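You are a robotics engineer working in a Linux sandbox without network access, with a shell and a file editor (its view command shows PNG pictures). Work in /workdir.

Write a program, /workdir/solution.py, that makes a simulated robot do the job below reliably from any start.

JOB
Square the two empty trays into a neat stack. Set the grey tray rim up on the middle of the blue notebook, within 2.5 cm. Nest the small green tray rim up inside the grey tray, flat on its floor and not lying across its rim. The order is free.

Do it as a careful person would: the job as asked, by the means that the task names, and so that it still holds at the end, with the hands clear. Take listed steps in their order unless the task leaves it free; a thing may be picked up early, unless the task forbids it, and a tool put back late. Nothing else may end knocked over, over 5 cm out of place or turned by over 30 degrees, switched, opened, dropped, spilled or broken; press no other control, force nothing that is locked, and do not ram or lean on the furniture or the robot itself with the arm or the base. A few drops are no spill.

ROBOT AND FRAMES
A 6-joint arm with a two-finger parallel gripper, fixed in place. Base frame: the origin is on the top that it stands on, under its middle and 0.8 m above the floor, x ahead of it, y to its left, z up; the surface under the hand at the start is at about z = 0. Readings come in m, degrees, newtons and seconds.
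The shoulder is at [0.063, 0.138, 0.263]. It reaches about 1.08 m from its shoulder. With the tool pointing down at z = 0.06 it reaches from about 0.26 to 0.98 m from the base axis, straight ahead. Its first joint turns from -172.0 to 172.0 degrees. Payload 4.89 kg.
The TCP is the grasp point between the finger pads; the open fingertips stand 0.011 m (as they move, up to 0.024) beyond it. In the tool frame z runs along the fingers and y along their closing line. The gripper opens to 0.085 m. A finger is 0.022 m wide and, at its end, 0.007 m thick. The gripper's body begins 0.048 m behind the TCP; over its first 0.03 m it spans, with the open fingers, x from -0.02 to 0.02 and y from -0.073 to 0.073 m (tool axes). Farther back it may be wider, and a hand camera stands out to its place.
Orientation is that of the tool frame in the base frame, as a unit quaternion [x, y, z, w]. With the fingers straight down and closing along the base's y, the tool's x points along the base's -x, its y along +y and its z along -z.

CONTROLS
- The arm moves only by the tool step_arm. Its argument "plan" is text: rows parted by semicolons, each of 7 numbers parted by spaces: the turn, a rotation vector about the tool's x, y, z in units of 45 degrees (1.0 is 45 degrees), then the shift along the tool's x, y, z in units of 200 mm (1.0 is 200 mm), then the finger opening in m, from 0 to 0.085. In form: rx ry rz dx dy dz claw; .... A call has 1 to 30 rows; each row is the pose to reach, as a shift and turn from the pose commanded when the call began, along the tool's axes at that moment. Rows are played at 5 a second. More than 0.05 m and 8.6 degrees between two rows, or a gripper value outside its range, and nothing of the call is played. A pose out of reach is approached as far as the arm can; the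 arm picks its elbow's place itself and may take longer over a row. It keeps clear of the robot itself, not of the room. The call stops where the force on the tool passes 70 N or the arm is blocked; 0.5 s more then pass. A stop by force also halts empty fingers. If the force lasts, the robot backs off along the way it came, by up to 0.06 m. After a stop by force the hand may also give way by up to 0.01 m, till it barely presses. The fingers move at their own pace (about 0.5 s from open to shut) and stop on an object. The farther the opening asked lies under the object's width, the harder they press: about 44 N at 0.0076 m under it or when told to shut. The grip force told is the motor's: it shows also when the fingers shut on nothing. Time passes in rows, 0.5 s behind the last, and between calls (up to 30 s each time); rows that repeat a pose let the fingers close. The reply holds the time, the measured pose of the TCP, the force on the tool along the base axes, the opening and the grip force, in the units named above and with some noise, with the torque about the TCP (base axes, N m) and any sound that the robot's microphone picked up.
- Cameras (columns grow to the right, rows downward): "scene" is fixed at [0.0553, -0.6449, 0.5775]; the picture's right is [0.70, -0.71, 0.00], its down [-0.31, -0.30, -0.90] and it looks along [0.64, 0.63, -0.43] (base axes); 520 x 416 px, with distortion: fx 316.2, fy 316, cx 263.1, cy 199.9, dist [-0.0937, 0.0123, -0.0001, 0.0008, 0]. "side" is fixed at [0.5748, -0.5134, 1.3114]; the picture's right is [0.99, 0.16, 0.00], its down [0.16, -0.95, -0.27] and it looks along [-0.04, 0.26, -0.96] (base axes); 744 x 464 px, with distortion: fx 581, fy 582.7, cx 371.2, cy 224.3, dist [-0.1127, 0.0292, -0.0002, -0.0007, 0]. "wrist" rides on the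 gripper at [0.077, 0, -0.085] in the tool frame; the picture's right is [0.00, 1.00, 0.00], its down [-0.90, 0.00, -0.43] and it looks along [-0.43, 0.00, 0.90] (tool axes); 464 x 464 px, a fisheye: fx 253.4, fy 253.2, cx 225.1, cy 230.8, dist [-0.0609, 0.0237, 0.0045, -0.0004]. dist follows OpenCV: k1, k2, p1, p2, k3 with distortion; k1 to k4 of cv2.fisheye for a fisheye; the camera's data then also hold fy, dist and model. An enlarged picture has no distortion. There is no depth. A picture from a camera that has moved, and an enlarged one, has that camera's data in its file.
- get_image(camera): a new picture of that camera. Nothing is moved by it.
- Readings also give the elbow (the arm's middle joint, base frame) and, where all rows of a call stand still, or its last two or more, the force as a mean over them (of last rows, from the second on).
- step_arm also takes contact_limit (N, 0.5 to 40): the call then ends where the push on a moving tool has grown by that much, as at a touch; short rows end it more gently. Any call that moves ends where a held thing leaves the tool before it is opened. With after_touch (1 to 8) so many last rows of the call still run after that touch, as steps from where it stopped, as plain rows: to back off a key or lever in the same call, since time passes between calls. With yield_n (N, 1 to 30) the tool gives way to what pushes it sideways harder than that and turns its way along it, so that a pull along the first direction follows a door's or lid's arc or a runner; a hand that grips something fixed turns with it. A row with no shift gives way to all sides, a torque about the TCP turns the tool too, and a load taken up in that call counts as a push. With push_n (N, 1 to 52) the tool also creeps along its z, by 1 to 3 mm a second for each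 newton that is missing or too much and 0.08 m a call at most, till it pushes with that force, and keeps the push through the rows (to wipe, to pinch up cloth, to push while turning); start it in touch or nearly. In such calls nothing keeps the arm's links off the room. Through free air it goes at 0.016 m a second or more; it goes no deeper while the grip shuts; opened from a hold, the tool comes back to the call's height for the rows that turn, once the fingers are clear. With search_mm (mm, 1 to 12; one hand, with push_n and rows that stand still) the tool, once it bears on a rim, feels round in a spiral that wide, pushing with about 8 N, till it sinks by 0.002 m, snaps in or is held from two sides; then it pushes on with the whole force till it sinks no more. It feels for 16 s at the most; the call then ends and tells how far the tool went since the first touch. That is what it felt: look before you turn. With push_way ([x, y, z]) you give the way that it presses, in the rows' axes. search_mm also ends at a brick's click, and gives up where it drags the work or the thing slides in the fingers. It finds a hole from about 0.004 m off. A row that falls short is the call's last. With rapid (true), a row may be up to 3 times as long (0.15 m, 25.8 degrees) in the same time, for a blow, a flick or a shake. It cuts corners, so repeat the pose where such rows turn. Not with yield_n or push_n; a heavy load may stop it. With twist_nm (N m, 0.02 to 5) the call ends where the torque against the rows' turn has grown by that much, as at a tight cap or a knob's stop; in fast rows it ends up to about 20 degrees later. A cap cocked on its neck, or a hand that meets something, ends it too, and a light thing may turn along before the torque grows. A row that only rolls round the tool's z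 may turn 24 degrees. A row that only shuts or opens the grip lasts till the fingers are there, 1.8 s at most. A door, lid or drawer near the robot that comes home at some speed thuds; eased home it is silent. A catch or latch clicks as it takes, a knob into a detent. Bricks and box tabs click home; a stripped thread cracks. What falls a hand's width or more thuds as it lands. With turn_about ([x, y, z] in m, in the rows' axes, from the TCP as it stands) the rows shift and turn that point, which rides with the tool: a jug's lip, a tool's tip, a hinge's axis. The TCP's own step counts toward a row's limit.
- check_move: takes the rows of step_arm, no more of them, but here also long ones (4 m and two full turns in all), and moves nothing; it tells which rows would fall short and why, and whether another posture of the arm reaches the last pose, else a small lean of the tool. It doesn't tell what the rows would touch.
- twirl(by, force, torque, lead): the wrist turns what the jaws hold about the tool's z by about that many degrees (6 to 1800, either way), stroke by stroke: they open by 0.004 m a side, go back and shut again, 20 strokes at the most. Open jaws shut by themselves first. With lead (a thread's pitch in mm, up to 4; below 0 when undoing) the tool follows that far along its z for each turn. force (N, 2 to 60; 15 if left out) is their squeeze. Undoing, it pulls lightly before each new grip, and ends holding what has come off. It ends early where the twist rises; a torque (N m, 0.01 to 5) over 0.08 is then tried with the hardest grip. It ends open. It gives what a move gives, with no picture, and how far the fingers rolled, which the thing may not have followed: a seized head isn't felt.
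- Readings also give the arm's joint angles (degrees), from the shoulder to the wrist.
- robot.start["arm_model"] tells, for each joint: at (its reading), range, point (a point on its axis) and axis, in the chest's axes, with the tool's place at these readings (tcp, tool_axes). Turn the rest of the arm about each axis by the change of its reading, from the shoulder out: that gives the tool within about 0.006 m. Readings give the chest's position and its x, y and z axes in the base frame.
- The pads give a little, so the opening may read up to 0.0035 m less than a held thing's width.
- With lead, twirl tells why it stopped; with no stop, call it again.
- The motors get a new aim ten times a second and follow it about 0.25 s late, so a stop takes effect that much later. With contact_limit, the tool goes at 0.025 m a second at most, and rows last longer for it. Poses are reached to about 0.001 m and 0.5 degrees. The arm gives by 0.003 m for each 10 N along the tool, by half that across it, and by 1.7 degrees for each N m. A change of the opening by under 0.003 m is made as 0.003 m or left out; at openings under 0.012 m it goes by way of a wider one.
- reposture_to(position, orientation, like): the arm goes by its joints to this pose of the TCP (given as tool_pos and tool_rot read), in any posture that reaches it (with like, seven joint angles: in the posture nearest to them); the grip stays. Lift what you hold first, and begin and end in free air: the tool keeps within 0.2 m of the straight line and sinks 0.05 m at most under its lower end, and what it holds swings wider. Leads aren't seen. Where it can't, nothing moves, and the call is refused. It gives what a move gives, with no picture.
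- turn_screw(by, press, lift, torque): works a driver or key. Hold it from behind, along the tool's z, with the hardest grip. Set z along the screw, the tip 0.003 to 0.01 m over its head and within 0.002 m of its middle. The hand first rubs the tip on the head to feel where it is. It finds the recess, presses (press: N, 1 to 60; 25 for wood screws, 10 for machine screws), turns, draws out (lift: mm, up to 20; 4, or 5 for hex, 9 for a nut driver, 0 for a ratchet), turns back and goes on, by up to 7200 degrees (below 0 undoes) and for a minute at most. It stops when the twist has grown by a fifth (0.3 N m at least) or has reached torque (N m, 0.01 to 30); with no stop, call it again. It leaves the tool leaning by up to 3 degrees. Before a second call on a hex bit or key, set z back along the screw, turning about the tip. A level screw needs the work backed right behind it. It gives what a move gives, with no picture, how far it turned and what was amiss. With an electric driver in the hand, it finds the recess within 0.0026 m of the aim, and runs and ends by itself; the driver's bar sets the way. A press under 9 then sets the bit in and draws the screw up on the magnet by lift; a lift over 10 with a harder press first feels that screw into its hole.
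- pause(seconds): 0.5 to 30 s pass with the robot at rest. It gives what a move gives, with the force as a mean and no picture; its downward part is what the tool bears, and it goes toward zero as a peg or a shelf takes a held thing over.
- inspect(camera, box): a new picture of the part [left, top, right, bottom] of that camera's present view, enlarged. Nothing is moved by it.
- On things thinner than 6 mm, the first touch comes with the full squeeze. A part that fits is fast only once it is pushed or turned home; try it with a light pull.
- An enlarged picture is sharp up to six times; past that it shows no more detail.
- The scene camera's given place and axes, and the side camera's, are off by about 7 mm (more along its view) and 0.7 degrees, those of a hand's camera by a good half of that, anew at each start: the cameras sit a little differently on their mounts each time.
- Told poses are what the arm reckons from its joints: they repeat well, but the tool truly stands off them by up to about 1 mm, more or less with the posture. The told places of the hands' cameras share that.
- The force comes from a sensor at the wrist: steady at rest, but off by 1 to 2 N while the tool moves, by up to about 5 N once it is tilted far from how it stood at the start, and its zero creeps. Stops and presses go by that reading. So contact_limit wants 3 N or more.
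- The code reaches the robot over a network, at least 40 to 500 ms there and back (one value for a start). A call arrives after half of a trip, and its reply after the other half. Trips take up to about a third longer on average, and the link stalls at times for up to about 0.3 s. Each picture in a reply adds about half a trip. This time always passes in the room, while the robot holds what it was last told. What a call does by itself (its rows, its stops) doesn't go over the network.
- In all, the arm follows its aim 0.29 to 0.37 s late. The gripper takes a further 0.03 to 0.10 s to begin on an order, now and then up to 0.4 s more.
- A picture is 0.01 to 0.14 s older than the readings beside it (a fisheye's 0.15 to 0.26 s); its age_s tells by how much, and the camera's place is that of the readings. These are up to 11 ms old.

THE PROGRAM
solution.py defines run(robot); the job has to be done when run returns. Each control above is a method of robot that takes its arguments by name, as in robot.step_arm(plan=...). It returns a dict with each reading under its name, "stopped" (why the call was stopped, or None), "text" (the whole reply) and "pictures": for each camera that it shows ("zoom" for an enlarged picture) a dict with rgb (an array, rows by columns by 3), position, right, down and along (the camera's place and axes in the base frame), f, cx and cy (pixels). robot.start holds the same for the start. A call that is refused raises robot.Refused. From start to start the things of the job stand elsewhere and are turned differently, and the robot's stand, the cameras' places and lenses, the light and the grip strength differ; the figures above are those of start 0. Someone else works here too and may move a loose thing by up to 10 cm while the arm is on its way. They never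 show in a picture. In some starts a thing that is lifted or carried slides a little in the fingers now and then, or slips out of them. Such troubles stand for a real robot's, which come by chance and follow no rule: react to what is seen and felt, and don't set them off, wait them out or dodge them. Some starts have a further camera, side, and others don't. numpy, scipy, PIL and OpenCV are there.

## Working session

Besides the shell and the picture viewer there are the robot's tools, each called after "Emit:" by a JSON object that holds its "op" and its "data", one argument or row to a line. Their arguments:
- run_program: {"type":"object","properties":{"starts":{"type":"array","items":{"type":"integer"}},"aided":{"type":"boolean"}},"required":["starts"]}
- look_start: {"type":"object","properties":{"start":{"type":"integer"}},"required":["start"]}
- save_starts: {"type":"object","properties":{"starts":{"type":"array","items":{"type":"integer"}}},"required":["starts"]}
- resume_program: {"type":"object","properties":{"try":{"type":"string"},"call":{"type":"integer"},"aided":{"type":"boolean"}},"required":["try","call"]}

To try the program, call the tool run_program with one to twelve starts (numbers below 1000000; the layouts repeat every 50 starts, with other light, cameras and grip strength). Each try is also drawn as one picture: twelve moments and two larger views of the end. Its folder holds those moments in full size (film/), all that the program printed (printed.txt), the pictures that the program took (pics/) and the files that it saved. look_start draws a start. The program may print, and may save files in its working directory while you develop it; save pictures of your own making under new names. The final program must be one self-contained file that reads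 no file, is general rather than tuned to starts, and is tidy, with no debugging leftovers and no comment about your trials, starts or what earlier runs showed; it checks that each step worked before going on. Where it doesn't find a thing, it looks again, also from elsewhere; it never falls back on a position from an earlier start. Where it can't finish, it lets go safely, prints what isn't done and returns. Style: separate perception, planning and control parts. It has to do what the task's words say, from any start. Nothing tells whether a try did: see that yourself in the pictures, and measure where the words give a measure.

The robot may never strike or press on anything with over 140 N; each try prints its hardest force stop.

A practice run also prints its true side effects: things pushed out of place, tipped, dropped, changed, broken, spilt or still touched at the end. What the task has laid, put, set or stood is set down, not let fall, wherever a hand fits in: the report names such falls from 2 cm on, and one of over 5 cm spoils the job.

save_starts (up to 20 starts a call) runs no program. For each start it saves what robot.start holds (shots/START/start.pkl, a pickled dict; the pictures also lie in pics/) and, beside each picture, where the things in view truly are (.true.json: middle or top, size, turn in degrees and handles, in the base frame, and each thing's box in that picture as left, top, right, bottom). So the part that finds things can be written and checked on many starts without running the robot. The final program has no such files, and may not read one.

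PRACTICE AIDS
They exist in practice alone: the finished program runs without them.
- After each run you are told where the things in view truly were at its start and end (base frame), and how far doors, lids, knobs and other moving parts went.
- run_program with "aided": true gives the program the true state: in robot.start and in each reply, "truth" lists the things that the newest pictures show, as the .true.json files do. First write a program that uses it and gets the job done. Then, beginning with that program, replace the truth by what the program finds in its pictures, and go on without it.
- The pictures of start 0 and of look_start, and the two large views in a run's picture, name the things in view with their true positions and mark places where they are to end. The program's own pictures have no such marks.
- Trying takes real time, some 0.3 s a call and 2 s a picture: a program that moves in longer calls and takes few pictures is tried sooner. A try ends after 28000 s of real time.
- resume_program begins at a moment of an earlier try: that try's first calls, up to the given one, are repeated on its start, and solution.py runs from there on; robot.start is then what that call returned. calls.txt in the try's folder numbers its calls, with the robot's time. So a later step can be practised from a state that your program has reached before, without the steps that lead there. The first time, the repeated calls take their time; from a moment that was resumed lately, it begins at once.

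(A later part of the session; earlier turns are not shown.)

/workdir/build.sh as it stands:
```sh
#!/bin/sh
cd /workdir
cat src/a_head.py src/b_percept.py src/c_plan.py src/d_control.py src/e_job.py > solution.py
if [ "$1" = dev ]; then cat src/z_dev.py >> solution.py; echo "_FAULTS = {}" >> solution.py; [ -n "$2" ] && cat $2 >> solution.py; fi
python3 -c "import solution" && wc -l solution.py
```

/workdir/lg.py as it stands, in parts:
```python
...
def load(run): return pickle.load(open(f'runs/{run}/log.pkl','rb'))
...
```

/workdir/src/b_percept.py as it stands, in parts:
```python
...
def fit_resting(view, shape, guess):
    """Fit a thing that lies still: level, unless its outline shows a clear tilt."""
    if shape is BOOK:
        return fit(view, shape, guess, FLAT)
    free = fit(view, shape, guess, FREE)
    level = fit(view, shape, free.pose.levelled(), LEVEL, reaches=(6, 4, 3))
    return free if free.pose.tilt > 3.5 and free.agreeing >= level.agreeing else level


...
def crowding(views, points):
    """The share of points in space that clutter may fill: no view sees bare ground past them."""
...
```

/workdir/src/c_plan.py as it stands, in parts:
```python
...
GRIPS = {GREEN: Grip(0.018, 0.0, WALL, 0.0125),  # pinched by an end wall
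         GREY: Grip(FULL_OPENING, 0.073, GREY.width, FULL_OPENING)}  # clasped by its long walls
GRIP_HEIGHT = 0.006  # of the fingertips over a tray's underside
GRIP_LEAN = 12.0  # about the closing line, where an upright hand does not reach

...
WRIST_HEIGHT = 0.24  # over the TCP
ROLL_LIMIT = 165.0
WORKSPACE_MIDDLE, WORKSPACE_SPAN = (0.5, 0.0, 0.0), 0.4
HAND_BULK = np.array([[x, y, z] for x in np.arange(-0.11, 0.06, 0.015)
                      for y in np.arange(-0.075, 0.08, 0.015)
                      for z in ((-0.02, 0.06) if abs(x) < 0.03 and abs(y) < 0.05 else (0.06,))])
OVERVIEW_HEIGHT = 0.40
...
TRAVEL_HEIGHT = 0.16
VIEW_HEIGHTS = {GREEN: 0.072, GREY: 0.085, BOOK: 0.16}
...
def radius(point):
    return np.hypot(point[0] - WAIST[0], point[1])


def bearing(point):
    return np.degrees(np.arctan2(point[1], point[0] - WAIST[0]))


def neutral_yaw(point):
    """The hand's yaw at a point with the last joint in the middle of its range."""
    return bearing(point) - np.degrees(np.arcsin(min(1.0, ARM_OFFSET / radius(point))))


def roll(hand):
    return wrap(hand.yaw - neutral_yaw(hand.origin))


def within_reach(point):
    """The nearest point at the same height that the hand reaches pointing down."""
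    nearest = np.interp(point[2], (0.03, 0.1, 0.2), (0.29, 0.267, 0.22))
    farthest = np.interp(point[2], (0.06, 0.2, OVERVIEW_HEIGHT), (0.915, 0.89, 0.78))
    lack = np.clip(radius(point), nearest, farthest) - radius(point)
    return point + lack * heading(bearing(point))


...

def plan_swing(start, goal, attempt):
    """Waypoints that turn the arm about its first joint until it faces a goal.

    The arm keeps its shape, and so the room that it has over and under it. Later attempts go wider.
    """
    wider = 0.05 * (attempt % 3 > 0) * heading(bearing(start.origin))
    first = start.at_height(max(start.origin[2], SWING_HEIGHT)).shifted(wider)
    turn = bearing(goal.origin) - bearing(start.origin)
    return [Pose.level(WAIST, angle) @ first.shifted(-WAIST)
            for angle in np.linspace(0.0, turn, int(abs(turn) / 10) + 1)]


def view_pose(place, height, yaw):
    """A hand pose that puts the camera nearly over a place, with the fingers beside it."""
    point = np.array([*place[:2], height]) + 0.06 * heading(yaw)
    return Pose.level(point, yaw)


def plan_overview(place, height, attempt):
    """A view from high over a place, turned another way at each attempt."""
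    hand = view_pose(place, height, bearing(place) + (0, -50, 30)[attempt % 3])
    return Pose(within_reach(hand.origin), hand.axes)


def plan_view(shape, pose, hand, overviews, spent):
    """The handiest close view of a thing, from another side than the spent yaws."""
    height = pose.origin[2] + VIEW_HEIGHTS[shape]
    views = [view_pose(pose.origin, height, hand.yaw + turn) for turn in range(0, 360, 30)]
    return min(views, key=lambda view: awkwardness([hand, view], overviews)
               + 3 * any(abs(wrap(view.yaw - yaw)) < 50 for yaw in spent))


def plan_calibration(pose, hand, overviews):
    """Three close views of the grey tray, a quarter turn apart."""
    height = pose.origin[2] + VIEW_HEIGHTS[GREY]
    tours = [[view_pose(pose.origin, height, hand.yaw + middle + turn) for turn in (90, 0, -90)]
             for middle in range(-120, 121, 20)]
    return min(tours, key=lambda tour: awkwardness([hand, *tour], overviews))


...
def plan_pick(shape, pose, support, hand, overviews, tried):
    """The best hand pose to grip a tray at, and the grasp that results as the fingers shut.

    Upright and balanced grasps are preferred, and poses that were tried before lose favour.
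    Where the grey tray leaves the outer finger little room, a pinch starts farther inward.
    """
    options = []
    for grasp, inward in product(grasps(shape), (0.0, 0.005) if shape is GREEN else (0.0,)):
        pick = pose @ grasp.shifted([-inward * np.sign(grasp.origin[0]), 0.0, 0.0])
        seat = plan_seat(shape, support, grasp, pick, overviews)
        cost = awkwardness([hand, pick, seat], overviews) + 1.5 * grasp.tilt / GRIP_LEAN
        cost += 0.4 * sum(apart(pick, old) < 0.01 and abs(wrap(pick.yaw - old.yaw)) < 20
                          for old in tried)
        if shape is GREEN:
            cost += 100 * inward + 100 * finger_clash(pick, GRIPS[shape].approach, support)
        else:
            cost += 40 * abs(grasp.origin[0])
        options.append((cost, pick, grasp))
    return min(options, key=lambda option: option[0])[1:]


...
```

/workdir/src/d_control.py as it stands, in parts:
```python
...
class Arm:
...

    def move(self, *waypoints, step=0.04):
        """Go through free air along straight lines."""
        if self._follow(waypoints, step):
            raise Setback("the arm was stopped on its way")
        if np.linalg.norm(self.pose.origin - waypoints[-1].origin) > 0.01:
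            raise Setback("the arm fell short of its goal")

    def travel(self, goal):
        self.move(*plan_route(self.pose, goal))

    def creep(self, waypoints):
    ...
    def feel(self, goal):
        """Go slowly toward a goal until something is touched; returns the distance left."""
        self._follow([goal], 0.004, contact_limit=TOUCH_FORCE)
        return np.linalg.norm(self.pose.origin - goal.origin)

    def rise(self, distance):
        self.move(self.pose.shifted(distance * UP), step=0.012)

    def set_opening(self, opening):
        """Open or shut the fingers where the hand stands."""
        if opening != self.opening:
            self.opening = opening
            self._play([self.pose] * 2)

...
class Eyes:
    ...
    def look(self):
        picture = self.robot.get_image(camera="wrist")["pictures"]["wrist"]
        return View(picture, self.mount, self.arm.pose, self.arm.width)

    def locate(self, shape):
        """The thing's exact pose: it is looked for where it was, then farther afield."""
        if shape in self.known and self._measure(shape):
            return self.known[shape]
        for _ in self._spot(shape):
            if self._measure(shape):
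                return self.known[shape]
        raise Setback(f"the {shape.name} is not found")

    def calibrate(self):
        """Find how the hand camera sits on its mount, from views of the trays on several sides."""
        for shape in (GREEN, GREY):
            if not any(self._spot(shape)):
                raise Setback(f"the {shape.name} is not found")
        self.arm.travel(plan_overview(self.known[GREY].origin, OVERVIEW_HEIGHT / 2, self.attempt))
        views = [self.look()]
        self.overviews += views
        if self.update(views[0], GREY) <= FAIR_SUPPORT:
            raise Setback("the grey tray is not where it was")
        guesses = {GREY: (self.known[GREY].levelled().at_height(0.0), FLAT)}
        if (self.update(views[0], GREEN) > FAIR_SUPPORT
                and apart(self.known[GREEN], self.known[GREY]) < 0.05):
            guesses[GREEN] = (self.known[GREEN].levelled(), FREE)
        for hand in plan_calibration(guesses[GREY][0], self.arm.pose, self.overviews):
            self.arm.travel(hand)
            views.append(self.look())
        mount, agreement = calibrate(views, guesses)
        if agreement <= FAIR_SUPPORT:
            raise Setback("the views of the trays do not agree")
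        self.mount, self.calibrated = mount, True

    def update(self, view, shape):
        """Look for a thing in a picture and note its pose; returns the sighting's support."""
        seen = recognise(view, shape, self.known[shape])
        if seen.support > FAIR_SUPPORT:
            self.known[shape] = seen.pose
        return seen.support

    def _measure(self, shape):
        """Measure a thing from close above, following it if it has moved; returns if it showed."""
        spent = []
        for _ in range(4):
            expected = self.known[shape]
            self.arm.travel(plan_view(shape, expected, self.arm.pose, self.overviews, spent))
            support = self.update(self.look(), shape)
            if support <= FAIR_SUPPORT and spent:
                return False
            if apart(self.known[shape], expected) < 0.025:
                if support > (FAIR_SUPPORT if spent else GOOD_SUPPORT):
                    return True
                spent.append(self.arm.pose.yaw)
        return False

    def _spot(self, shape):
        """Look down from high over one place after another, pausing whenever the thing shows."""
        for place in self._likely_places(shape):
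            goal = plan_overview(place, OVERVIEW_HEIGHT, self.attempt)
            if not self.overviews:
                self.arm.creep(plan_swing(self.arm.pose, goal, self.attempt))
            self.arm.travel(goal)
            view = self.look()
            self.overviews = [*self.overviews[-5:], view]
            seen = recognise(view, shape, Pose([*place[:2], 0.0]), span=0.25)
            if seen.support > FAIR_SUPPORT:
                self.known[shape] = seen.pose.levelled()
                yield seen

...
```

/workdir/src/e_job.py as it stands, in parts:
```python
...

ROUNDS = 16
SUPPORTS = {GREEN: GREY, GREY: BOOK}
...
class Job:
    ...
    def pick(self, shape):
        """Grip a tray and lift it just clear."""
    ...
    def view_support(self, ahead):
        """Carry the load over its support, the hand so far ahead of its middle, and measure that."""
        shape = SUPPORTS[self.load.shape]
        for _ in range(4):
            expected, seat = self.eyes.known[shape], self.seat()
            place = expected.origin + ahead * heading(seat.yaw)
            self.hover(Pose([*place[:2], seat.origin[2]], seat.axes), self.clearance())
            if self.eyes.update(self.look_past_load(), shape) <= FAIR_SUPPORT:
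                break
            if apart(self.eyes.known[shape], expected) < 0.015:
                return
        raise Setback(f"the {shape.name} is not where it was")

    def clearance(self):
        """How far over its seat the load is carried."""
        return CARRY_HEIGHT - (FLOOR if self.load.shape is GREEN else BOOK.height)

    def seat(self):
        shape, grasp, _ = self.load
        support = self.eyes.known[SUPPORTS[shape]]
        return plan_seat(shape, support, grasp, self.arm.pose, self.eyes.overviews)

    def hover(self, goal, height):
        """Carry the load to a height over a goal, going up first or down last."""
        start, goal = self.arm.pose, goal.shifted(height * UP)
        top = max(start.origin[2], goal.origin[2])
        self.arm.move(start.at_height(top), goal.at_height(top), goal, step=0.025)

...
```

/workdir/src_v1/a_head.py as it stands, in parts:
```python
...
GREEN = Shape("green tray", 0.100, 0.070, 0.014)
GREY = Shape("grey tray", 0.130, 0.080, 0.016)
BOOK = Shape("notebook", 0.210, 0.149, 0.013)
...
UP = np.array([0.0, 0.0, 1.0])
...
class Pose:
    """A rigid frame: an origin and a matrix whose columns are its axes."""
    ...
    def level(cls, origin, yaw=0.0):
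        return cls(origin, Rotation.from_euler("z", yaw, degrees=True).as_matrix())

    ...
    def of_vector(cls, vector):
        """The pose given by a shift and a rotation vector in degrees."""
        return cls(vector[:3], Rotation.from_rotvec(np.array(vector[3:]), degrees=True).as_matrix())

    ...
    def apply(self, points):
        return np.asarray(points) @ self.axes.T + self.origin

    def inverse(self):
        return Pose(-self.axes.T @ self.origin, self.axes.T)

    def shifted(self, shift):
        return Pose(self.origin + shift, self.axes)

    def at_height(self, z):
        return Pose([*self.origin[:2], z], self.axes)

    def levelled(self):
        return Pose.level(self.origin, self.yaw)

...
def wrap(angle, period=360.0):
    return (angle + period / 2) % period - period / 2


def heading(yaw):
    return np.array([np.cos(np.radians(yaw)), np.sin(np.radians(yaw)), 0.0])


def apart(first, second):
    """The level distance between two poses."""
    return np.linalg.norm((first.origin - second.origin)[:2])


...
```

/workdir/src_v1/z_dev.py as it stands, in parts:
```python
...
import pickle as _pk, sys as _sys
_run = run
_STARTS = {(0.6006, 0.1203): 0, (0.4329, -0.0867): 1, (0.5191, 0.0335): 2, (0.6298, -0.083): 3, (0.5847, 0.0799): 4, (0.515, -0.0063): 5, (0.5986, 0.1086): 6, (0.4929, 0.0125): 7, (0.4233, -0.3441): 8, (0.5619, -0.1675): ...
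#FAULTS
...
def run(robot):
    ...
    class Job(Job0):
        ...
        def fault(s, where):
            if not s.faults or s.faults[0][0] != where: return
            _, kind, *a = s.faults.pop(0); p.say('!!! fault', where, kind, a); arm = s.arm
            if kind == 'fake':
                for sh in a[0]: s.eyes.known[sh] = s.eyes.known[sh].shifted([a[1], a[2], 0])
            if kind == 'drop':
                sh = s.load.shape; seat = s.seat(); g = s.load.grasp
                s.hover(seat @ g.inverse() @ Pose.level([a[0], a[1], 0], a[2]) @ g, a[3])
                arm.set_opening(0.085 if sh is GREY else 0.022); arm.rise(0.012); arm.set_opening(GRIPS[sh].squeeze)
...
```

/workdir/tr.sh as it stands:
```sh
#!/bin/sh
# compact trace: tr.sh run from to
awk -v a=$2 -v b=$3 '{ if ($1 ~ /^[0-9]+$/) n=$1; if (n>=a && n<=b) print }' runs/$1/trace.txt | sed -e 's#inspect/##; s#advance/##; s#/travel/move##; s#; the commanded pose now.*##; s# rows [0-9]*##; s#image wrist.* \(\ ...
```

```bash
cd /workdir && python3 - <<'E'
def sub(f,a,b):
    s=open(f).read(); assert s.count(a)==1,(f,a,s.count(a)); open(f,'w').write(s.replace(a,b))
B,C,D,J='src/b_percept.py','src/c_plan.py','src/d_control.py','src/e_job.py'
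s=open(C).read(); i=s.index('def within_reach('); j=s.index('def plan_swing(')
open(C,'w').write(s[:i]+'''def wrist(hand):
    """Where the hand would be if it hung upright from its wrist."""
    return hand.apply(WRIST_HEIGHT * UP) - WRIST_HEIGHT * UP


def reach_limits(hand):
    """The least and the greatest radius that the wrist can take at the hand's height."""
    height = hand.origin[2]
    return (np.interp(height, (0.03, 0.1, 0.2), (0.29, 0.272, 0.22)),
            np.interp(height, (0.06, 0.2, 0.4), (0.915, 0.89, 0.78)))


def confine(hand, nearest, farthest):
    """The hand moved in or out until its wrist's radius lies between two limits."""
    point = wrist(hand)
    lack = np.clip(radius(point), nearest, farthest) - radius(point)
    return hand.shifted(lack * heading(bearing(point)))


def within_reach(hand):
    return confine(hand, *reach_limits(hand))


def awkwardness(hands, overviews):
    """The cost of going through hand poses from the first on: turns, clutter and limits."""
    cost = 0.0
    for before, hand in zip(hands, hands[1:]):
        room = min((radius(wrist(hand)) - np.array(reach_limits(hand))) * [1, -1])
        cost += np.interp(room, (-0.2, 0.0, 0.03), (200.0, 1.5, 0.0))
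        cost += abs(roll(hand) - roll(before)) / 360 + (roll(hand) / 360) ** 2
        cost += 100 * (abs(roll(hand)) > ROLL_LIMIT)
        cost += 8 * crowding(overviews, hand.apply(HAND_BULK))
    return cost


def plan_path(start, goal, step):
    """Poses on the way to a goal: straight but for a bend round the robot's body.

    The hand turns the way that the last joint allows.
    """
    turn = roll(goal) - roll(start) + wrap(neutral_yaw(goal.origin) - neutral_yaw(start.origin))
    leans = [(pose.levelled().inverse() @ pose).turn for pose in (start, goal)]
    shift, lean = goal.origin - start.origin, leans[1] - leans[0]
    count = int(max(np.linalg.norm(shift) / step, np.hypot(turn, np.linalg.norm(lean)) / 8)) + 1
    path = [Pose.level(start.origin + share * shift, start.yaw + share * turn)
            @ Pose.of_vector([0.0, 0.0, 0.0, *(leans[0] + share * lean)])
            for share in np.arange(1, count + 1) / count]
    nearest = min(radius(wrist(start)), radius(wrist(goal)), BODY_ROOM)
    return [confine(pose, nearest, np.inf) for pose in path]


def plan_route(start, goal):
    """Waypoints up, across and down; a long way is gone well above the bench."""
    height = max(start.origin[2], goal.origin[2], TRAVEL_HEIGHT * (apart(start, goal) > 0.18))
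    return [within_reach(pose.at_height(height)) for pose in (start, goal)] + [goal]


'''+s[j:])
sub(C,'''ROLL_LIMIT = 165.0
''','''BODY_ROOM = 0.32  # the radius at which the wrist is well clear of the robot's body
ROLL_LIMIT = 165.0
''')
sub(C,'GRIP_LEAN = 12.0','GRIP_LEAN = 15.0')
sub(C,'''    point = np.array([*place[:2], height]) + 0.06 * heading(yaw)
    return Pose.level(point, yaw)
''','''    point = np.array([*place[:2], height + max(place[2], 0.0)]) + 0.06 * heading(yaw)
    return Pose.level(point, yaw)
''')
sub(C,'''    hand = view_pose(place, height, bearing(place) + (0, -50, 30)[attempt % 3])
    return Pose(within_reach(hand.origin), hand.axes)
''','''    return view_pose(place, height, bearing(place) + (0, -50, 30)[attempt % 3])
''')
sub(C,'''    height = pose.origin[2] + VIEW_HEIGHTS[shape]
    views = [view_pose(pose.origin, height, hand.yaw + turn) for turn in range(0, 360, 30)]
''','''    views = [view_pose(pose.origin, VIEW_HEIGHTS[shape], hand.yaw + turn)
             for turn in range(0, 360, 30)]
''')
sub(C,'''    height = pose.origin[2] + VIEW_HEIGHTS[GREY]
    tours = [[view_pose(pose.origin, height, hand.yaw + middle + turn) for turn in (90, 0, -90)]
             for middle in range(-120, 121, 20)]
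''','''    tours = [[view_pose(pose.origin, VIEW_HEIGHTS[GREY], hand.yaw + middle + turn)
              for turn in (90, 0, -90)] for middle in range(-120, 121, 20)]
''')
sub(C,'''        cost += 0.4 * sum(apart(pick, old) < 0.01 and abs(wrap(pick.yaw - old.yaw)) < 20
                          for old in tried)
''','''        cost += 0.3 * sum(apart(pick, old) < 0.006 and abs(wrap(pick.yaw - old.yaw)) < 20
                          for old in tried) ** 2
''')
sub(B,'return free if free.pose.tilt > 3.5 and free.agreeing >= level.agreeing else level','return free if 3.5 < free.pose.tilt < 30 and free.agreeing >= level.agreeing else level')

sub(D,'''    def move(self, *waypoints, step=0.04):
        """Go through free air along straight lines."""
''','''    def move(self, *waypoints, step=0.04, slack=0.01):
        """Go through free air, and end no farther than the slack from the last waypoint."""
''')
sub(D,'waypoints[-1].origin) > 0.01:','waypoints[-1].origin) > slack:')
sub(D,'''    def travel(self, goal):
        self.move(*plan_route(self.pose, goal))
''','''    def travel(self, goal, slack=0.01):
        self.move(*plan_route(self.pose, goal), slack=slack)
''')
sub(D,'''    def locate(self, shape):''','''    def look_from(self, hand):
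        self.arm.travel(within_reach(hand), slack=0.05)
        return self.look()

    def locate(self, shape):''')
sub(D,'''        self.arm.travel(plan_overview(self.known[GREY].origin, OVERVIEW_HEIGHT / 2, self.attempt))
        views = [self.look()]
''','''        above = plan_overview(self.known[GREY].origin, OVERVIEW_HEIGHT / 2, self.attempt)
        views = [self.look_from(above)]
''')
sub(D,'''        for hand in plan_calibration(guesses[GREY][0], self.arm.pose, self.overviews):
            self.arm.travel(hand)
            views.append(self.look())
''','''        tour = plan_calibration(guesses[GREY][0], self.arm.pose, self.overviews)
        views += [self.look_from(hand) for hand in tour]
''')
sub(D,'''            self.arm.travel(plan_view(shape, expected, self.arm.pose, self.overviews, spent))
            support = self.update(self.look(), shape)
''','''            hand = plan_view(shape, expected, self.arm.pose, self.overviews, spent)
            support = self.update(self.look_from(hand), shape)
''')
sub(D,'''            self.arm.travel(goal)
            view = self.look()
''','''            view = self.look_from(goal)
''')
sub(J,'''            self.hover(Pose([*place[:2], seat.origin[2]], seat.axes), self.clearance())
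''','''            self.hover(within_reach(Pose([*place[:2], seat.origin[2]], seat.axes)), self.clearance())
''')
sub(J,'ROUNDS = 16','ROUNDS = 20')
E
grep -n "within_reach\|shortfall" src/*.py
```

```text
src/c_plan.py:69:def within_reach(hand):
src/c_plan.py:104:    return [within_reach(pose.at_height(height)) for pose in (start, goal)] + [goal]
src/d_control.py:103:        self.arm.travel(within_reach(hand), slack=0.05)
src/e_job.py:84:            self.hover(within_reach(Pose([*place[:2], seat.origin[2]], seat.axes)), self.clearance())
```

```bash
cd /workdir && python3 - <<'E'
s=open('src/z_dev.py').read()
s=s.replace("""            if kind == 'drop':""","""            if kind == 'force':
                global grasps
                grasps = lambda sh: [g for g in _grasps(sh) if g.tilt > 5 and abs(g.origin[0]) > 0.02]
            if kind == 'put':
                sh = s.load.shape; g = s.load.grasp
                goal = min((Pose.level([a[0], a[1], 0], a[2] + k) @ g for k in (0, 180)), key=lambda q: awkwardness([arm.pose, q], []))
                s.hover(goal, 0.032); arm.feel(goal.shifted(-0.003 * UP))
                arm.set_opening(0.085 if sh is GREY else 0.022); arm.rise(0.04); arm.set_opening(GRIPS[sh].squeeze)
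            if kind == 'drop':""")
s=s.replace("_run = run\n","_run = run; _grasps = grasps\n")
open('src/z_dev.py','w').write(s)
E
cat > f1.py <<'E'
_FAULTS = {22: [('nest','drop',0,0,18,0.017), ('nest','drop',0.0,0.06,30,0.028), ('stand','fake',[BOOK],0.07,0.06)],
           2: [('nest','put',0.215,-0.19,130), ('stand','put',0.24,-0.235,30)],
           25: [('pick gree','force')],
           26: [('pick grey','fake',[GREEN,GREY],0.05,0.08), ('stand','put',0.43,-0.15,5)],
           }
E
./build.sh dev f1.py
```

```text
1121 solution.py
```

Emit:
{"op": "run_program", "data": {
  "starts": [22,2,25,26],
  "aided": true
}}

```text
start 22: the program ran to its end; ended at 219 s after 141 calls; force stops 0; side effects: none; picture: runs/016_start22/film.png
truly, at the start (base frame, m): grey cell tray middle [0.3, -0.22, 0.008], turned 70.0 degrees; notebook middle [0.685, -0.248, 0.007], turned 81.0 degrees; green pass tray middle [0.305, -0.211, 0.023], turned 10.0 degrees; soldering iron middle [0.441, -0.023, 0.139], turned 94.0 degrees; iron rest middle [0.398, 0.007, 0.099], turned 0.0 degrees; prototype circuit board middle [0.496, -0.017, 0.051], turned 2.0 degrees; alligator clip lever middle [0.499, 0.007, 0.058], turned to -0.2 degrees (shut -3.0, open 22.0); bare circuit board middle [0.503, -0.069, 0.004], turned -180.0 degrees; alligator clip middle [0.499, 0.021, 0.055], turned to -0.0 degrees (shut 0.0, open 90.0); syringe plunger middle [0.522, 0.001, 0.017], slid to 0.0 (shut 0.0, open 0.027); tweezers arm middle [0.566, -0.031, 0.007], turned to -0.0 degrees (shut 0.0, open 2.0); helping hands bar middle [0.552, 0.056, 0.067], turned to 0.0 degrees (shut 0.0, open 35.0); tweezers middle [0.565, -0.033, 0.004], turned 0.0 degrees; solder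 paste syringe middle [0.578, 0.0, 0.015], turned 0.0 degrees; iron cord middle [0.164, -0.014, 0.051]; alligator clip lever middle [0.612, 0.026, 0.063], turned to -0.1 degrees (shut 0.0, open 22.0)
truly, at the end (base frame, m): grey cell tray middle [0.687, -0.245, 0.021], turned 171.0 degrees; notebook middle [0.685, -0.248, 0.007], turned 81.0 degrees; green pass tray middle [0.683, -0.245, 0.024], turned -9.0 degrees; antistatic brush middle [0.815, -0.082, 0.008], turned 0.0 degrees; hot plate switch middle [0.858, -0.058, 0.03], turned to -12.0 degrees (shut -12.0, open 12.0); reflow hot plate middle [0.82, 0.01, 0.036], turned 0.0 degrees; tweezers middle [0.565, -0.033, 0.004], turned 0.0 degrees; tweezers arm middle [0.566, -0.031, 0.007], turned to -0.0 degrees (shut 0.0, open 2.0); alligator clip lever middle [0.612, 0.026, 0.063], turned to -0.1 degrees (shut 0.0, open 22.0); alligator clip middle [0.612, 0.034, 0.06], turned to 0.0 degrees (shut 0.0, open 90.0); bare circuit board middle [0.503, -0.069, 0.004], turned -180.0 degrees; solder paste syringe middle [0.578, 0.0, 0.015], turned 0.0 degrees; prototype circuit board middle [0.496, -0.017, 0.051], turned 2.0 degrees; chip inductor middle [0.526, -0.005, 0.004], turned 0.0 degrees; syringe plunger middle [0.522, 0.001, 0.017], slid to 0.0 (shut 0.0, open 0.027); alligator clip lever middle [0.499, 0.007, 0.058], turned to -0.2 degrees (shut -3.0, open 22.0)
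truly, parts that move: alligator clip lever turns from -3 (shut) to 22 (open) degrees: -0.2 at the start, -0.2 to -0.2 on the way, -0.2 at the end; alligator clip turns from 0 (shut) to 90 (open) degrees: -0 at the start, -0 to -0 on the way, 0 at the end; syringe plunger slides from 0 (shut) to 27 (open) mm: 0 at the start, 0 to 0 on the way, 0 at the end; tweezers arm turns from 0 (shut) to 2 (open) degrees: -0 at the start, -0 to -0 on the way, -0 at the end; helping hands bar turns from 0 (shut) to 35 (open) degrees: 0 at the start, 0 to 0 on the way, 0 at the end; alligator clip lever turns from 0 (shut) to 22 (open) degrees: -0.1 at the start, -0.1 to -0.1 on the way, -0.1 at the end; alligator clip lever turns from -3 (shut) to 22 (open) degrees: -0.2 at the start, -0.2 to -0.2 on the way, -0.2 at the end; alligator clip turns from 0 (shut) to 90 (open) degrees: -0 at the start, -0 to -0 on the way, -0 at the end
31 56.2 Setback: the green tray is not in the fingers.
51 83.5 Setback: the green tray is not in the fingers.
84 128.5 Setback: the green tray does not go into the grey tray.
141 219.2 Done: the trays are nested and stand on the middle of the notebook.

start 2: the program ran to its end; ended at 360 s after 180 calls; force stops 0; side effects: none; picture: runs/016_start2/film.png
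truly, at the start (base frame, m): grey cell tray middle [0.3, -0.22, 0.008], turned 70.0 degrees; notebook middle [0.628, -0.256, 0.007], turned 124.0 degrees; green pass tray middle [0.305, -0.211, 0.023], turned 10.0 degrees; soldering iron middle [0.441, -0.023, 0.139], turned 94.0 degrees; helping hands bar middle [0.552, 0.056, 0.067], turned to 0.0 degrees (shut 0.0, open 35.0); alligator clip lever middle [0.499, 0.007, 0.058], turned to -0.2 degrees (shut -3.0, open 22.0); alligator clip middle [0.499, 0.021, 0.055], turned to -0.0 degrees (shut 0.0, open 90.0); alligator clip lever middle [0.612, 0.026, 0.063], turned to -0.1 degrees (shut 0.0, open 22.0); prototype circuit board middle [0.496, -0.017, 0.051], turned 2.0 degrees; alligator clip middle [0.612, 0.034, 0.06], turned to 0.0 degrees (shut 0.0, open 90.0); syringe plunger middle [0.522, 0.001, 0.017], slid to 0.0 (shut 0.0, open 0.027); helping hands stand middle [0.558, 0.065, 0.033], turned 0.0 degrees; solder paste syringe middle [0.578, 0.0, 0.015], turned 0.0 degrees; iron rest middle [0.398, 0.007, 0.099], turned 0.0 degrees; silicone work mat middle [0.5, 0.059, 0.006], turned 0.0 degrees; tweezers arm middle [0.566, -0.031, 0.007], turned to -0.0 degrees (shut 0.0, open 2.0)
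truly, at the end (base frame, m): grey cell tray middle [0.3, -0.22, 0.008], turned 70.0 degrees; notebook middle [0.628, -0.256, 0.007], turned 124.0 degrees; green pass tray middle [0.213, -0.187, 0.016], turned -52.0 degrees; soldering iron middle [0.441, -0.023, 0.139], turned 94.0 degrees; iron rest middle [0.398, 0.007, 0.099], turned 0.0 degrees; bare circuit board middle [0.503, -0.069, 0.004], turned -180.0 degrees; prototype circuit board middle [0.496, -0.017, 0.051], turned 2.0 degrees; alligator clip lever middle [0.499, 0.007, 0.058], turned to -0.2 degrees (shut -3.0, open 22.0); iron cord middle [0.164, -0.014, 0.051]; alligator clip middle [0.499, 0.021, 0.055], turned to -0.0 degrees (shut 0.0, open 90.0); syringe plunger middle [0.522, 0.001, 0.017], slid to 0.0 (shut 0.0, open 0.027); tweezers arm middle [0.566, -0.031, 0.007], turned to -0.0 degrees (shut 0.0, open 2.0); tweezers middle [0.565, -0.033, 0.004], turned 0.0 degrees; solder paste syringe middle [0.578, 0.0, 0.015], turned 0.0 degrees; helping hands bar middle [0.552, 0.056, 0.067], turned to 0.0 degrees (shut 0.0, open 35.0); silicone work mat middle [0.5, 0.059, 0.006], turned 0.0 degrees
truly, parts that move: helping hands bar turns from 0 (shut) to 35 (open) degrees: 0 at the start, 0 to 0 on the way, 0 at the end; alligator clip lever turns from -3 (shut) to 22 (open) degrees: -0.2 at the start, -0.2 to -0.2 on the way, -0.2 at the end; alligator clip turns from 0 (shut) to 90 (open) degrees: -0 at the start, -0 to -0 on the way, -0 at the end; alligator clip lever turns from 0 (shut) to 22 (open) degrees: -0.1 at the start, -0.1 to -0.1 on the way, -0.1 at the end; alligator clip turns from 0 (shut) to 90 (open) degrees: 0 at the start, 0 to 0 on the way, 0 at the end; syringe plunger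 slides from 0 (shut) to 27 (open) mm: 0 at the start, 0 to 0 on the way, 0 at the end; tweezers arm turns from 0 (shut) to 2 (open) degrees: -0 at the start, -0 to -0 on the way, -0 at the end; alligator clip lever turns from -3 (shut) to 22 (open) degrees: -0.2 at the start, -0.2 to -0.2 on the way, -0.2 at the end
36 78.7 Setback: the green tray is not in the fingers.
50 103.3 Setback: the fingers met something at the green tray.
58 119.0 Setback: the fingers met something at the green tray.
66 133.5 Setback: the fingers met something at the green tray.
74 148.6 Setback: the fingers met something at the green tray.
82 163.3 Setback: the fingers met something at the green tray.
90 178.2 Setback: the fingers met something at the green tray.
98 194.0 Setback: the fingers met something at the green tray.
106 208.1 Setback: the fingers met something at the green tray.
114 223.0 Setback: the fingers met something at the green tray.
122 238.1 Setback: the fingers met something at the green tray.
128 251.5 Setback: the arm fell short of its goal.
136 267.3 Setback: the fingers met something at the green tray.
142 280.4 Setback: the arm fell short of its goal.
148 293.0 Setback: the arm fell short of its goal.
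156 307.6 Setback: the fingers met something at the green tray.
162 322.0 Setback: the arm fell short of its goal.
168 334.6 Setback: the arm fell short of its goal.
174 349.0 Setback: the arm fell short of its goal.
180 360.1 Not done: the green tray is not seen flat inside the grey tray.
180 360.1 Not done: the grey tray is not seen on the middle of the notebook.

start 25: the program ran to its end; ended at 101 s after 66 calls; force stops 0; side effects: none; picture: runs/016_start25/film.png
truly, at the start (base frame, m): grey cell tray middle [0.4, -0.22, 0.008], turned 70.0 degrees; notebook middle [0.619, -0.238, 0.007], turned -68.0 degrees; green pass tray middle [0.405, -0.211, 0.023], turned 10.0 degrees; soldering iron middle [0.541, -0.023, 0.139], turned 94.0 degrees; iron cord middle [0.264, -0.014, 0.051]; iron rest middle [0.498, 0.007, 0.099], turned 0.0 degrees
truly, at the end (base frame, m): grey cell tray middle [0.62, -0.24, 0.021], turned 22.0 degrees; notebook middle [0.619, -0.238, 0.007], turned -68.0 degrees; green pass tray middle [0.624, -0.239, 0.024], turned 22.0 degrees; bare circuit board middle [0.603, -0.069, 0.004], turned -180.0 degrees; tweezers middle [0.665, -0.033, 0.004], turned 0.0 degrees; tweezers arm middle [0.666, -0.031, 0.007], turned to -0.0 degrees (shut 0.0, open 2.0); soldering iron middle [0.541, -0.023, 0.139], turned 94.0 degrees; prototype circuit board middle [0.596, -0.017, 0.051], turned 2.0 degrees; alligator clip lever middle [0.599, 0.007, 0.058], turned to -0.2 degrees (shut -3.0, open 22.0); resistor middle [0.581, -0.036, 0.004], turned 0.0 degrees; solder paste syringe middle [0.678, 0.0, 0.015], turned 0.0 degrees; alligator clip lever middle [0.712, 0.026, 0.063], turned to -0.1 degrees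 (shut 0.0, open 22.0); syringe plunger middle [0.622, 0.001, 0.017], slid to 0.0 (shut 0.0, open 0.027); alligator clip middle [0.599, 0.021, 0.055], turned to -0.0 degrees (shut 0.0, open 90.0); alligator clip middle [0.712, 0.034, 0.06], turned to 0.0 degrees (shut 0.0, open 90.0); helping hands bar middle [0.652, 0.056, 0.067], turned to 0.0 degrees (shut 0.0, open 35.0)
truly, parts that move: alligator clip lever turns from -3 (shut) to 22 (open) degrees: -0.2 at the start, -0.2 to -0.2 on the way, -0.2 at the end; alligator clip turns from 0 (shut) to 90 (open) degrees: -0 at the start, -0 to -0 on the way, -0 at the end; syringe plunger slides from 0 (shut) to 27 (open) mm: 0 at the start, 0 to 0 on the way, 0 at the end; helping hands bar turns from 0 (shut) to 35 (open) degrees: 0 at the start, 0 to 0 on the way, 0 at the end; tweezers arm turns from 0 (shut) to 2 (open) degrees: -0 at the start, -0 to -0 on the way, -0 at the end; alligator clip lever turns from -3 (shut) to 22 (open) degrees: -0.2 at the start, -0.2 to -0.2 on the way, -0.2 at the end; alligator clip lever turns from 0 (shut) to 22 (open) degrees: -0.1 at the start, -0.1 to -0.1 on the way, -0.1 at the end; alligator clip turns from 0 (shut) to 90 (open) degrees: -0 at the start, -0 to -0 on the way, -0 at the end
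66 100.5 Done: the trays are nested and stand on the middle of the notebook.

start 26: the program ran to its end; ended at 213 s after 116 calls; force stops 0; side effects: none; picture: runs/016_start26/film.png
truly, at the start (base frame, m): grey cell tray middle [0.4, -0.22, 0.008], turned 70.0 degrees; notebook middle [0.713, -0.258, 0.007], turned -7.0 degrees; green pass tray middle [0.405, -0.211, 0.023], turned 10.0 degrees; soldering iron middle [0.541, -0.023, 0.139], turned 94.0 degrees; iron rest middle [0.498, 0.007, 0.099], turned 0.0 degrees; prototype circuit board middle [0.596, -0.017, 0.051], turned 2.0 degrees; bare circuit board middle [0.603, -0.069, 0.004], turned -180.0 degrees; helping hands bar middle [0.652, 0.056, 0.067], turned to 0.0 degrees (shut 0.0, open 35.0); tweezers arm middle [0.666, -0.031, 0.007], turned to -0.0 degrees (shut 0.0, open 2.0); tweezers middle [0.665, -0.033, 0.004], turned 0.0 degrees; solder paste syringe middle [0.678, 0.0, 0.015], turned 0.0 degrees; iron cord middle [0.264, -0.014, 0.051]; silicone work mat middle [0.6, 0.059, 0.006], turned 0.0 degrees; helping hands stand middle [0.658, 0.065, 0.033], turned 0.0 degrees; extractor arm middle [0.364, 0.226, 0.257], turned to 0.0 degrees (shut 0.0, open 40.0); screwdriver middle [0.576, 0.185, 0.013], turned 0.0 degrees
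truly, at the end (base frame, m): grey cell tray middle [0.716, -0.257, 0.021], turned -97.0 degrees; notebook middle [0.713, -0.258, 0.007], turned -7.0 degrees; green pass tray middle [0.715, -0.262, 0.024], turned -97.0 degrees; tweezers middle [0.665, -0.033, 0.004], turned 0.0 degrees; tweezers arm middle [0.666, -0.031, 0.007], turned to -0.0 degrees (shut 0.0, open 2.0); alligator clip lever middle [0.712, 0.026, 0.063], turned to -0.1 degrees (shut 0.0, open 22.0); bare circuit board middle [0.603, -0.069, 0.004], turned -180.0 degrees; solder paste syringe middle [0.678, 0.0, 0.015], turned 0.0 degrees; antistatic brush middle [0.915, -0.082, 0.008], turned 0.0 degrees; prototype circuit board middle [0.596, -0.017, 0.051], turned 2.0 degrees; alligator clip lever middle [0.599, 0.007, 0.058], turned to -0.2 degrees (shut -3.0, open 22.0); syringe plunger middle [0.622, 0.001, 0.017], slid to 0.0 (shut 0.0, open 0.027); hot plate switch middle [0.958, -0.058, 0.03], turned to -12.0 degrees (shut -12.0, open 12.0); soldering iron middle [0.541, -0.023, 0.139], turned 94.0 degrees; resistor middle [0.581, -0.036, 0.004], turned 0.0 degrees; alligator clip middle [0.599, 0.021, 0.055], turned to -0.0 degrees (shut 0.0, open 90.0)
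truly, parts that move: helping hands bar turns from 0 (shut) to 35 (open) degrees: 0 at the start, 0 to 0 on the way, 0 at the end; tweezers arm turns from 0 (shut) to 2 (open) degrees: -0 at the start, -0 to -0 on the way, -0 at the end; extractor arm turns from 0 (shut) to 40 (open) degrees: 0 at the start, 0 to 0 on the way, 0 at the end; alligator clip lever turns from -3 (shut) to 22 (open) degrees: -0.2 at the start, -0.2 to -0.2 on the way, -0.2 at the end; alligator clip turns from 0 (shut) to 90 (open) degrees: -0 at the start, -0 to -0 on the way, -0 at the end; alligator clip lever turns from -3 (shut) to 22 (open) degrees: -0.2 at the start, -0.2 to -0.2 on the way, -0.2 at the end; alligator clip lever turns from 0 (shut) to 22 (open) degrees: -0.1 at the start, -0.1 to -0.1 on the way, -0.1 at the end; syringe plunger slides from 0 (shut) to 27 (open) mm: 0 at the start, 0 to 0 on the way, 0 at the end
48 83.0 Setback: the grey tray is not where it was.
73 132.2 Setback: the grey tray is not in the fingers.
116 213.3 Done: the trays are nested and stand on the middle of the notebook.
```

```bash
cd /workdir && f(){ ./tr.sh $1 $2 $3 170 | grep -v "pic #\|rise/move" | sed 's/stopped in row \([0-9]*\):.*/STOP \1/'; }; f 016_start22 62 100; echo; f 016_start2 30 58
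```

```text
    seen grey tray [ 299.8 -220.2   -0. ] yaw 69.6 tilt 0.0 s0.98 n62  ERR [-0.2  0.1 -0. ] -0.4
63 102.8 pick/pick [0.249, -0.2365, 0.0827] yaw -173.3 tilt 7.8 j6 100.6 F [0.8, -0.1, 0.3] w 0.0181 0.1  
65 105.7 pick/pick/feel [0.2463, -0.2407, 0.0471] yaw -173.3 tilt 7.8 j6 99.7 F [0.1, -0.3, 0.0] w 0.0181 0.1  
66 107.0 pick/pick/set_opening [0.2462, -0.2407, 0.0471] yaw -173.1 tilt 7.8 j6 99.7 F [-0.1, -0.1, 0.3] w 0.0027 31.1  
    held green tray [ 239.8 -195.7   10.2] yaw 97.5 tilt 11.5 s0.98 n47  ERR [ 0.2 -0.5 -0.9] 0.5 in hand [ -2.6 -48.8 -32.2] tilt 15.6
      truth green tray [0.239, -0.195, 0.039] -83.0 11
69 110.7 nest/nest/view_support/hover/move [0.2246, -0.1926, 0.0639] yaw 159.7 tilt 15.8 j6 132.6 F [0.2, -0.9, -0.4] w 0.0027 30.9  
      truth green tray [0.236, -0.145, 0.04] -110.0 0
    held green tray [ 235.2 -144.7   31.2] yaw 69.5 tilt 1.1 s0.98 n47  ERR [-0.  -0.7 -1.8] -0.5 in hand [ -2.3 -48.6 -33.3] tilt 14.4
    seen grey tray [ 3.001e+02 -2.206e+02 -2.000e-01] yaw 69.7 tilt 0.0 s0.99 n66  ERR [-0.6 -0.3 -0.2] -0.3
71 113.3 nest/nest/hover/move [0.2899, -0.2653, 0.0566] yaw 159.7 tilt 14.4 j6 136.9 F [-0.2, -1.1, 0.2] w 0.0027 31.0  
      truth green tray [0.302, -0.218, 0.032] -110.0 1
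    held green tray [ 301.5 -217.7   23.9] yaw 69.6 tilt 1.5 s0.98 n47  ERR [-0.1 -0.7 -1.1] -0.4 in hand [ -2.8 -48.6 -33.1] tilt 15.9
73 115.7 nest/nest/view_support/hover/move [0.225, -0.193, 0.064] yaw 159.8 tilt 15.9 j6 132.5 F [0.5, -0.9, -0.8] w 0.0027 31.1  
      truth green tray [0.236, -0.146, 0.039] -110.0 1
    held green tray [ 234.9 -145.    30.8] yaw 69.7 tilt 1.2 s0.96 n46  ERR [-0.6 -1.2 -1.2] -0.3 in hand [ -2.2 -48.4 -33.9] tilt 14.7
    seen grey tray [ 2.999e+02 -2.207e+02 -2.000e-01] yaw 69.8 tilt 0.0 s1.00 n67  ERR [-0.7 -0.2 -0.2] -0.2
75 118.4 nest/nest/hover/move [0.2908, -0.2663, 0.0574] yaw 159.9 tilt 14.8 j6 137.0 F [-0.1, -1.3, -0.3] w 0.0027 31.0  
      truth green tray [0.302, -0.219, 0.033] -110.0 1
    held green tray [ 301.7 -218.5   24.1] yaw 69.7 tilt 0.9 s1.00 n48  ERR [-0.4 -0.5 -1.9] -0.3 in hand [ -2.6 -48.6 -33.9] tilt 15.6
77 120.7 nest/nest/view_support/hover/move [0.2245, -0.1926, 0.0644] yaw 160.0 tilt 15.8 j6 132.1 F [0.3, -1.5, -0.7] w 0.0027 30.8  
      truth green tray [0.236, -0.145, 0.04] -110.0 1
    held green tray [ 234.3 -144.5   31.4] yaw 69.8 tilt 1.1 s0.96 n46  ERR [ 0.1 -1.6 -1.6] -0.2 in hand [ -2.  -48.4 -33.9] tilt 14.5
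    seen grey tray [ 2.998e+02 -2.206e+02 -1.000e-01] yaw 69.7 tilt 0.0 s1.00 n67  ERR [-0.6 -0.  -0.1] -0.3
79 123.4 nest/nest/hover/move [0.2904, -0.2662, 0.0575] yaw 160.2 tilt 14.6 j6 136.6 F [0.2, -0.8, -0.7] w 0.0027 31.6  
      truth green tray [0.302, -0.219, 0.033] -110.0 1
    held green tray [ 301.3 -218.4   24.2] yaw 69.7 tilt 1.1 s0.98 n47  ERR [-0.3 -1.  -1.8] -0.3 in hand [ -2.5 -48.5 -34. ] tilt 15.6
81 125.7 nest/nest/view_support/hover/move [0.2247, -0.193, 0.0655] yaw 160.2 tilt 15.7 j6 131.8 F [0.5, -1.1, -0.7] w 0.0027 30.8  
      truth green tray [0.235, -0.146, 0.041] -110.0 1
    held green tray [ 234.5 -144.9   32.3] yaw 69.7 tilt 0.8 s0.98 n47  ERR [-0.9 -0.7 -1.7] -0.3 in hand [ -2.  -48.4 -34.1] tilt 14.8
    seen grey tray [ 3.000e+02 -2.207e+02 -1.000e-01] yaw 69.7 tilt 0.0 s1.00 n67  ERR [-0.6 -0.2 -0.1] -0.3
83 128.5 nest/nest/hover/move [0.2908, -0.266, 0.0569] yaw 160.2 tilt 15.0 j6 136.8 F [0.5, -0.8, -0.3] w 0.0027 31.4  
      truth green tray [0.302, -0.219, 0.032] -110.0 1
    held green tray [ 301.5 -218.1   23.7] yaw 69.7 tilt 0.8 s0.96 n46  ERR [-0.7 -0.9 -1.3] -0.3 in hand [ -2.3 -48.5 -34. ] tilt 15.6
>>> Setback: the green tray does not go into the grey tray.
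85 130.8 back_out/hover/move [0.2467, -0.2405, 0.0676] yaw -173.2 tilt 8.1 j6 100.1 F [0.8, -0.3, -0.9] w 0.0027 30.7  
      truth green tray [0.239, -0.196, 0.037] -83.0 12
86 132.9 back_out/feel [0.246, -0.2409, 0.0469] yaw -173.3 tilt 8.1 j6 100.0 F [0.1, -0.6, 0.3] w 0.0027 30.7 STOP 7
      truth green tray [0.239, -0.196, 0.018] -83.0 11
87 134.2 back_out/release/set_opening [0.246, -0.2409, 0.0469] yaw -173.2 tilt 8.1 j6 99.9 F [0.3, -0.1, 0.0] w 0.0128 0.1  
89 137.2 set_opening [0.2459, -0.2405, 0.0868] yaw -173.2 tilt 8.0 j6 99.9 F [0.3, -0.2, -0.4] w 0.0181 0.0  
90 140.9 locate/_measure/look_from [0.2469, -0.2558, 0.0803] yaw -83.0 tilt 0.1 j6 4.1 F [0.1, -0.2, 0.2] w 0.0181 0.1  
    seen green tray [ 239.9 -196.6   10.6] yaw 96.9 tilt 11.3 s1.00 n78  ERR [ 0.1  0.6 -0.5] -0.1
92 144.6 locate/_measure/look_from [0.3548, -0.2444, 0.0843] yaw -23.0 tilt 0.3 j6 -36.9 F [0.1, -0.6, 0.7] w 0.0181 0.1  
    seen grey tray [ 3.001e+02 -2.208e+02  1.000e-01] yaw 70.1 tilt 0.0 s0.98 n62  ERR [-0.7 -0.4  0.1] 0.1
94 147.4 pick/pick [0.2488, -0.2378, 0.0826] yaw 6.2 tilt 7.7 j6 -79.0 F [0.2, -0.4, 0.2] w 0.0181 0.0  
96 150.3 pick/pick/feel [0.246, -0.2413, 0.0477] yaw 6.2 tilt 7.7 j6 -79.8 F [0.3, -0.5, 0.4] w 0.0181 0.1  
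97 151.6 pick/pick/set_opening [0.2459, -0.2412, 0.0477] yaw 6.2 tilt 7.7 j6 -79.8 F [0.0, -0.7, 0.3] w 0.0027 31.2  
    held green tray [ 240.7 -196.6   10.3] yaw 96.8 tilt 9.9 s0.98 n47  ERR [ 0.1  0.6 -0.8] -0.2 in hand [  3.1  48.2 -32.8] tilt 13.5
      truth green tray [0.239, -0.196, 0.039] -83.0 11
100 155.6 nest/nest/view_support/hover/move [0.3752, -0.248, 0.064] yaw -20.0 tilt 13.4 j6 -32.5 F [-0.2, -1.2, -0.6] w 0.0027 30.7  
      truth green tray [0.387, -0.201, 0.039] -110.0 2

      truth green tray [0.304, -0.211, 0.038] 10.0 0
!!! fault nest put [0.215, -0.19, 130]
31 68.8 nest/fault/hover/move [0.2467, -0.2278, 0.0622] yaw 40.3 tilt 0.3 j6 -118.4 F [0.4, 0.1, -0.8] w 0.0029 21.7  
      truth green tray [0.215, -0.192, 0.038] -50.0 1
32 70.8 nest/fault/feel [0.2465, -0.2273, 0.0462] yaw 40.0 tilt 0.4 j6 -118.0 F [0.3, -0.1, -0.6] w 0.0029 21.5 STOP 6
      truth green tray [0.215, -0.191, 0.022] -50.0 2
33 72.2 nest/fault/set_opening [0.2465, -0.2273, 0.0462] yaw 40.0 tilt 0.4 j6 -118.0 F [-0.2, -0.5, -0.4] w 0.0221 0.1  
      truth green tray [0.213, -0.187, 0.016] -52.0 8
35 75.6 nest/fault/set_opening [0.2464, -0.2272, 0.0863] yaw 40.0 tilt 0.4 j6 -118.0 F [-0.1, -0.1, -0.3] w 0.0 21.1  
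36 78.7 nest/nest/view_support/hover/move [0.3747, -0.2465, 0.0612] yaw -20.3 tilt 0.3 j6 -37.4 F [0.2, -0.1, 0.0] w 0.0 21.0  
>>> Setback: the green tray is not in the fingers.
37 80.2 back_out/release/set_opening [0.3746, -0.2465, 0.0612] yaw -20.3 tilt 0.3 j6 -37.5 F [0.1, -0.3, 0.1] w 0.0128 0.0  
39 83.6 set_opening [0.3746, -0.2468, 0.101] yaw -20.3 tilt 0.3 j6 -37.5 F [0.2, 0.2, -0.5] w 0.0179 0.0  
40 85.9 locate/_measure/look_from [0.4297, -0.2472, 0.1039] yaw -50.4 tilt 0.1 j6 -1.0 F [-0.1, -0.1, -0.1] w 0.0179 0.1  
    seen green tray [ 391.5 -200.9   31.7] yaw -110.4 tilt 0.0 s0.00 n0  ERR [120.9 132.   22.7] -58.4
42 89.5 locate/_measure/look_from [0.3708, -0.2579, 0.1036] yaw -110.1 tilt 0.1 j6 50.9 F [0.5, 0.0, 0.2] w 0.0179 0.0  
    seen green tray [ 211.7 -186.2    6.6] yaw 127.8 tilt 8.2 s0.97 n76  ERR [-2.3 -1.1 -2.5] -0.2
44 93.4 locate/_measure/look_from [0.25, -0.2319, 0.079] yaw -50.2 tilt 0.3 j6 -27.0 F [-0.2, 0.2, -0.1] w 0.0179 0.2  
    seen green tray [ 213.5 -186.6    8.9] yaw 127.8 tilt 8.0 s1.00 n78  ERR [-0.8  0.1 -0.1] -0.2
46 96.4 locate/_measure/look_from [0.3561, -0.2398, 0.0853] yaw -20.3 tilt 0.1 j6 -39.3 F [-0.2, -0.1, -0.4] w 0.0179 0.0  
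    seen grey tray [ 2.995e+02 -2.192e+02  2.000e-01] yaw 69.7 tilt 0.0 s0.99 n73  ERR [0.6 0.8 0.2] -0.3
48 101.9 pick/pick [0.2226, -0.2317, 0.0802] yaw -139.7 tilt 20.3 j6 37.5 F [0.6, -0.7, 0.2] w 0.0179 0.1  
50 103.3 pick/pick/feel [0.2227, -0.2318, 0.0802] yaw -139.7 tilt 20.3 j6 37.5 F [0.5, -0.6, 0.4] w 0.0179 0.0  
>>> Setback: the fingers met something at the green tray.
52 108.9 locate/_measure/look_from [0.2523, -0.2325, 0.0807] yaw -49.8 tilt 0.1 j6 -26.9 F [-0.3, -0.1, 0.0] w 0.0179 0.1  
    seen green tray [ 213.4 -186.9    8.9] yaw 127.8 tilt 8.2 s1.00 n78  ERR [-0.6 -0.1 -0.2] -0.2
54 112.0 locate/_measure/look_from [0.3564, -0.2399, 0.0851] yaw -19.9 tilt 0.3 j6 -39.7 F [-0.7, 0.1, -0.4] w 0.0179 0.1  
    seen grey tray [ 2.996e+02 -2.189e+02  2.000e-01] yaw 69.6 tilt 0.0 s0.97 n73  ERR [0.9 0.8 0.2] -0.4
56 117.2 pick/pick [0.2223, -0.233, 0.0817] yaw -139.9 tilt 20.3 j6 37.7 F [0.0, -0.5, -0.2] w 0.0179 0.0  
58 119.0 pick/pick/feel [0.2233, -0.2326, 0.0798] yaw -139.8 tilt 20.3 j6 37.9 F [0.3, -0.7, -0.1] w 0.0179 0.1  
>>> Setback: the fingers met something at the green tray.
```

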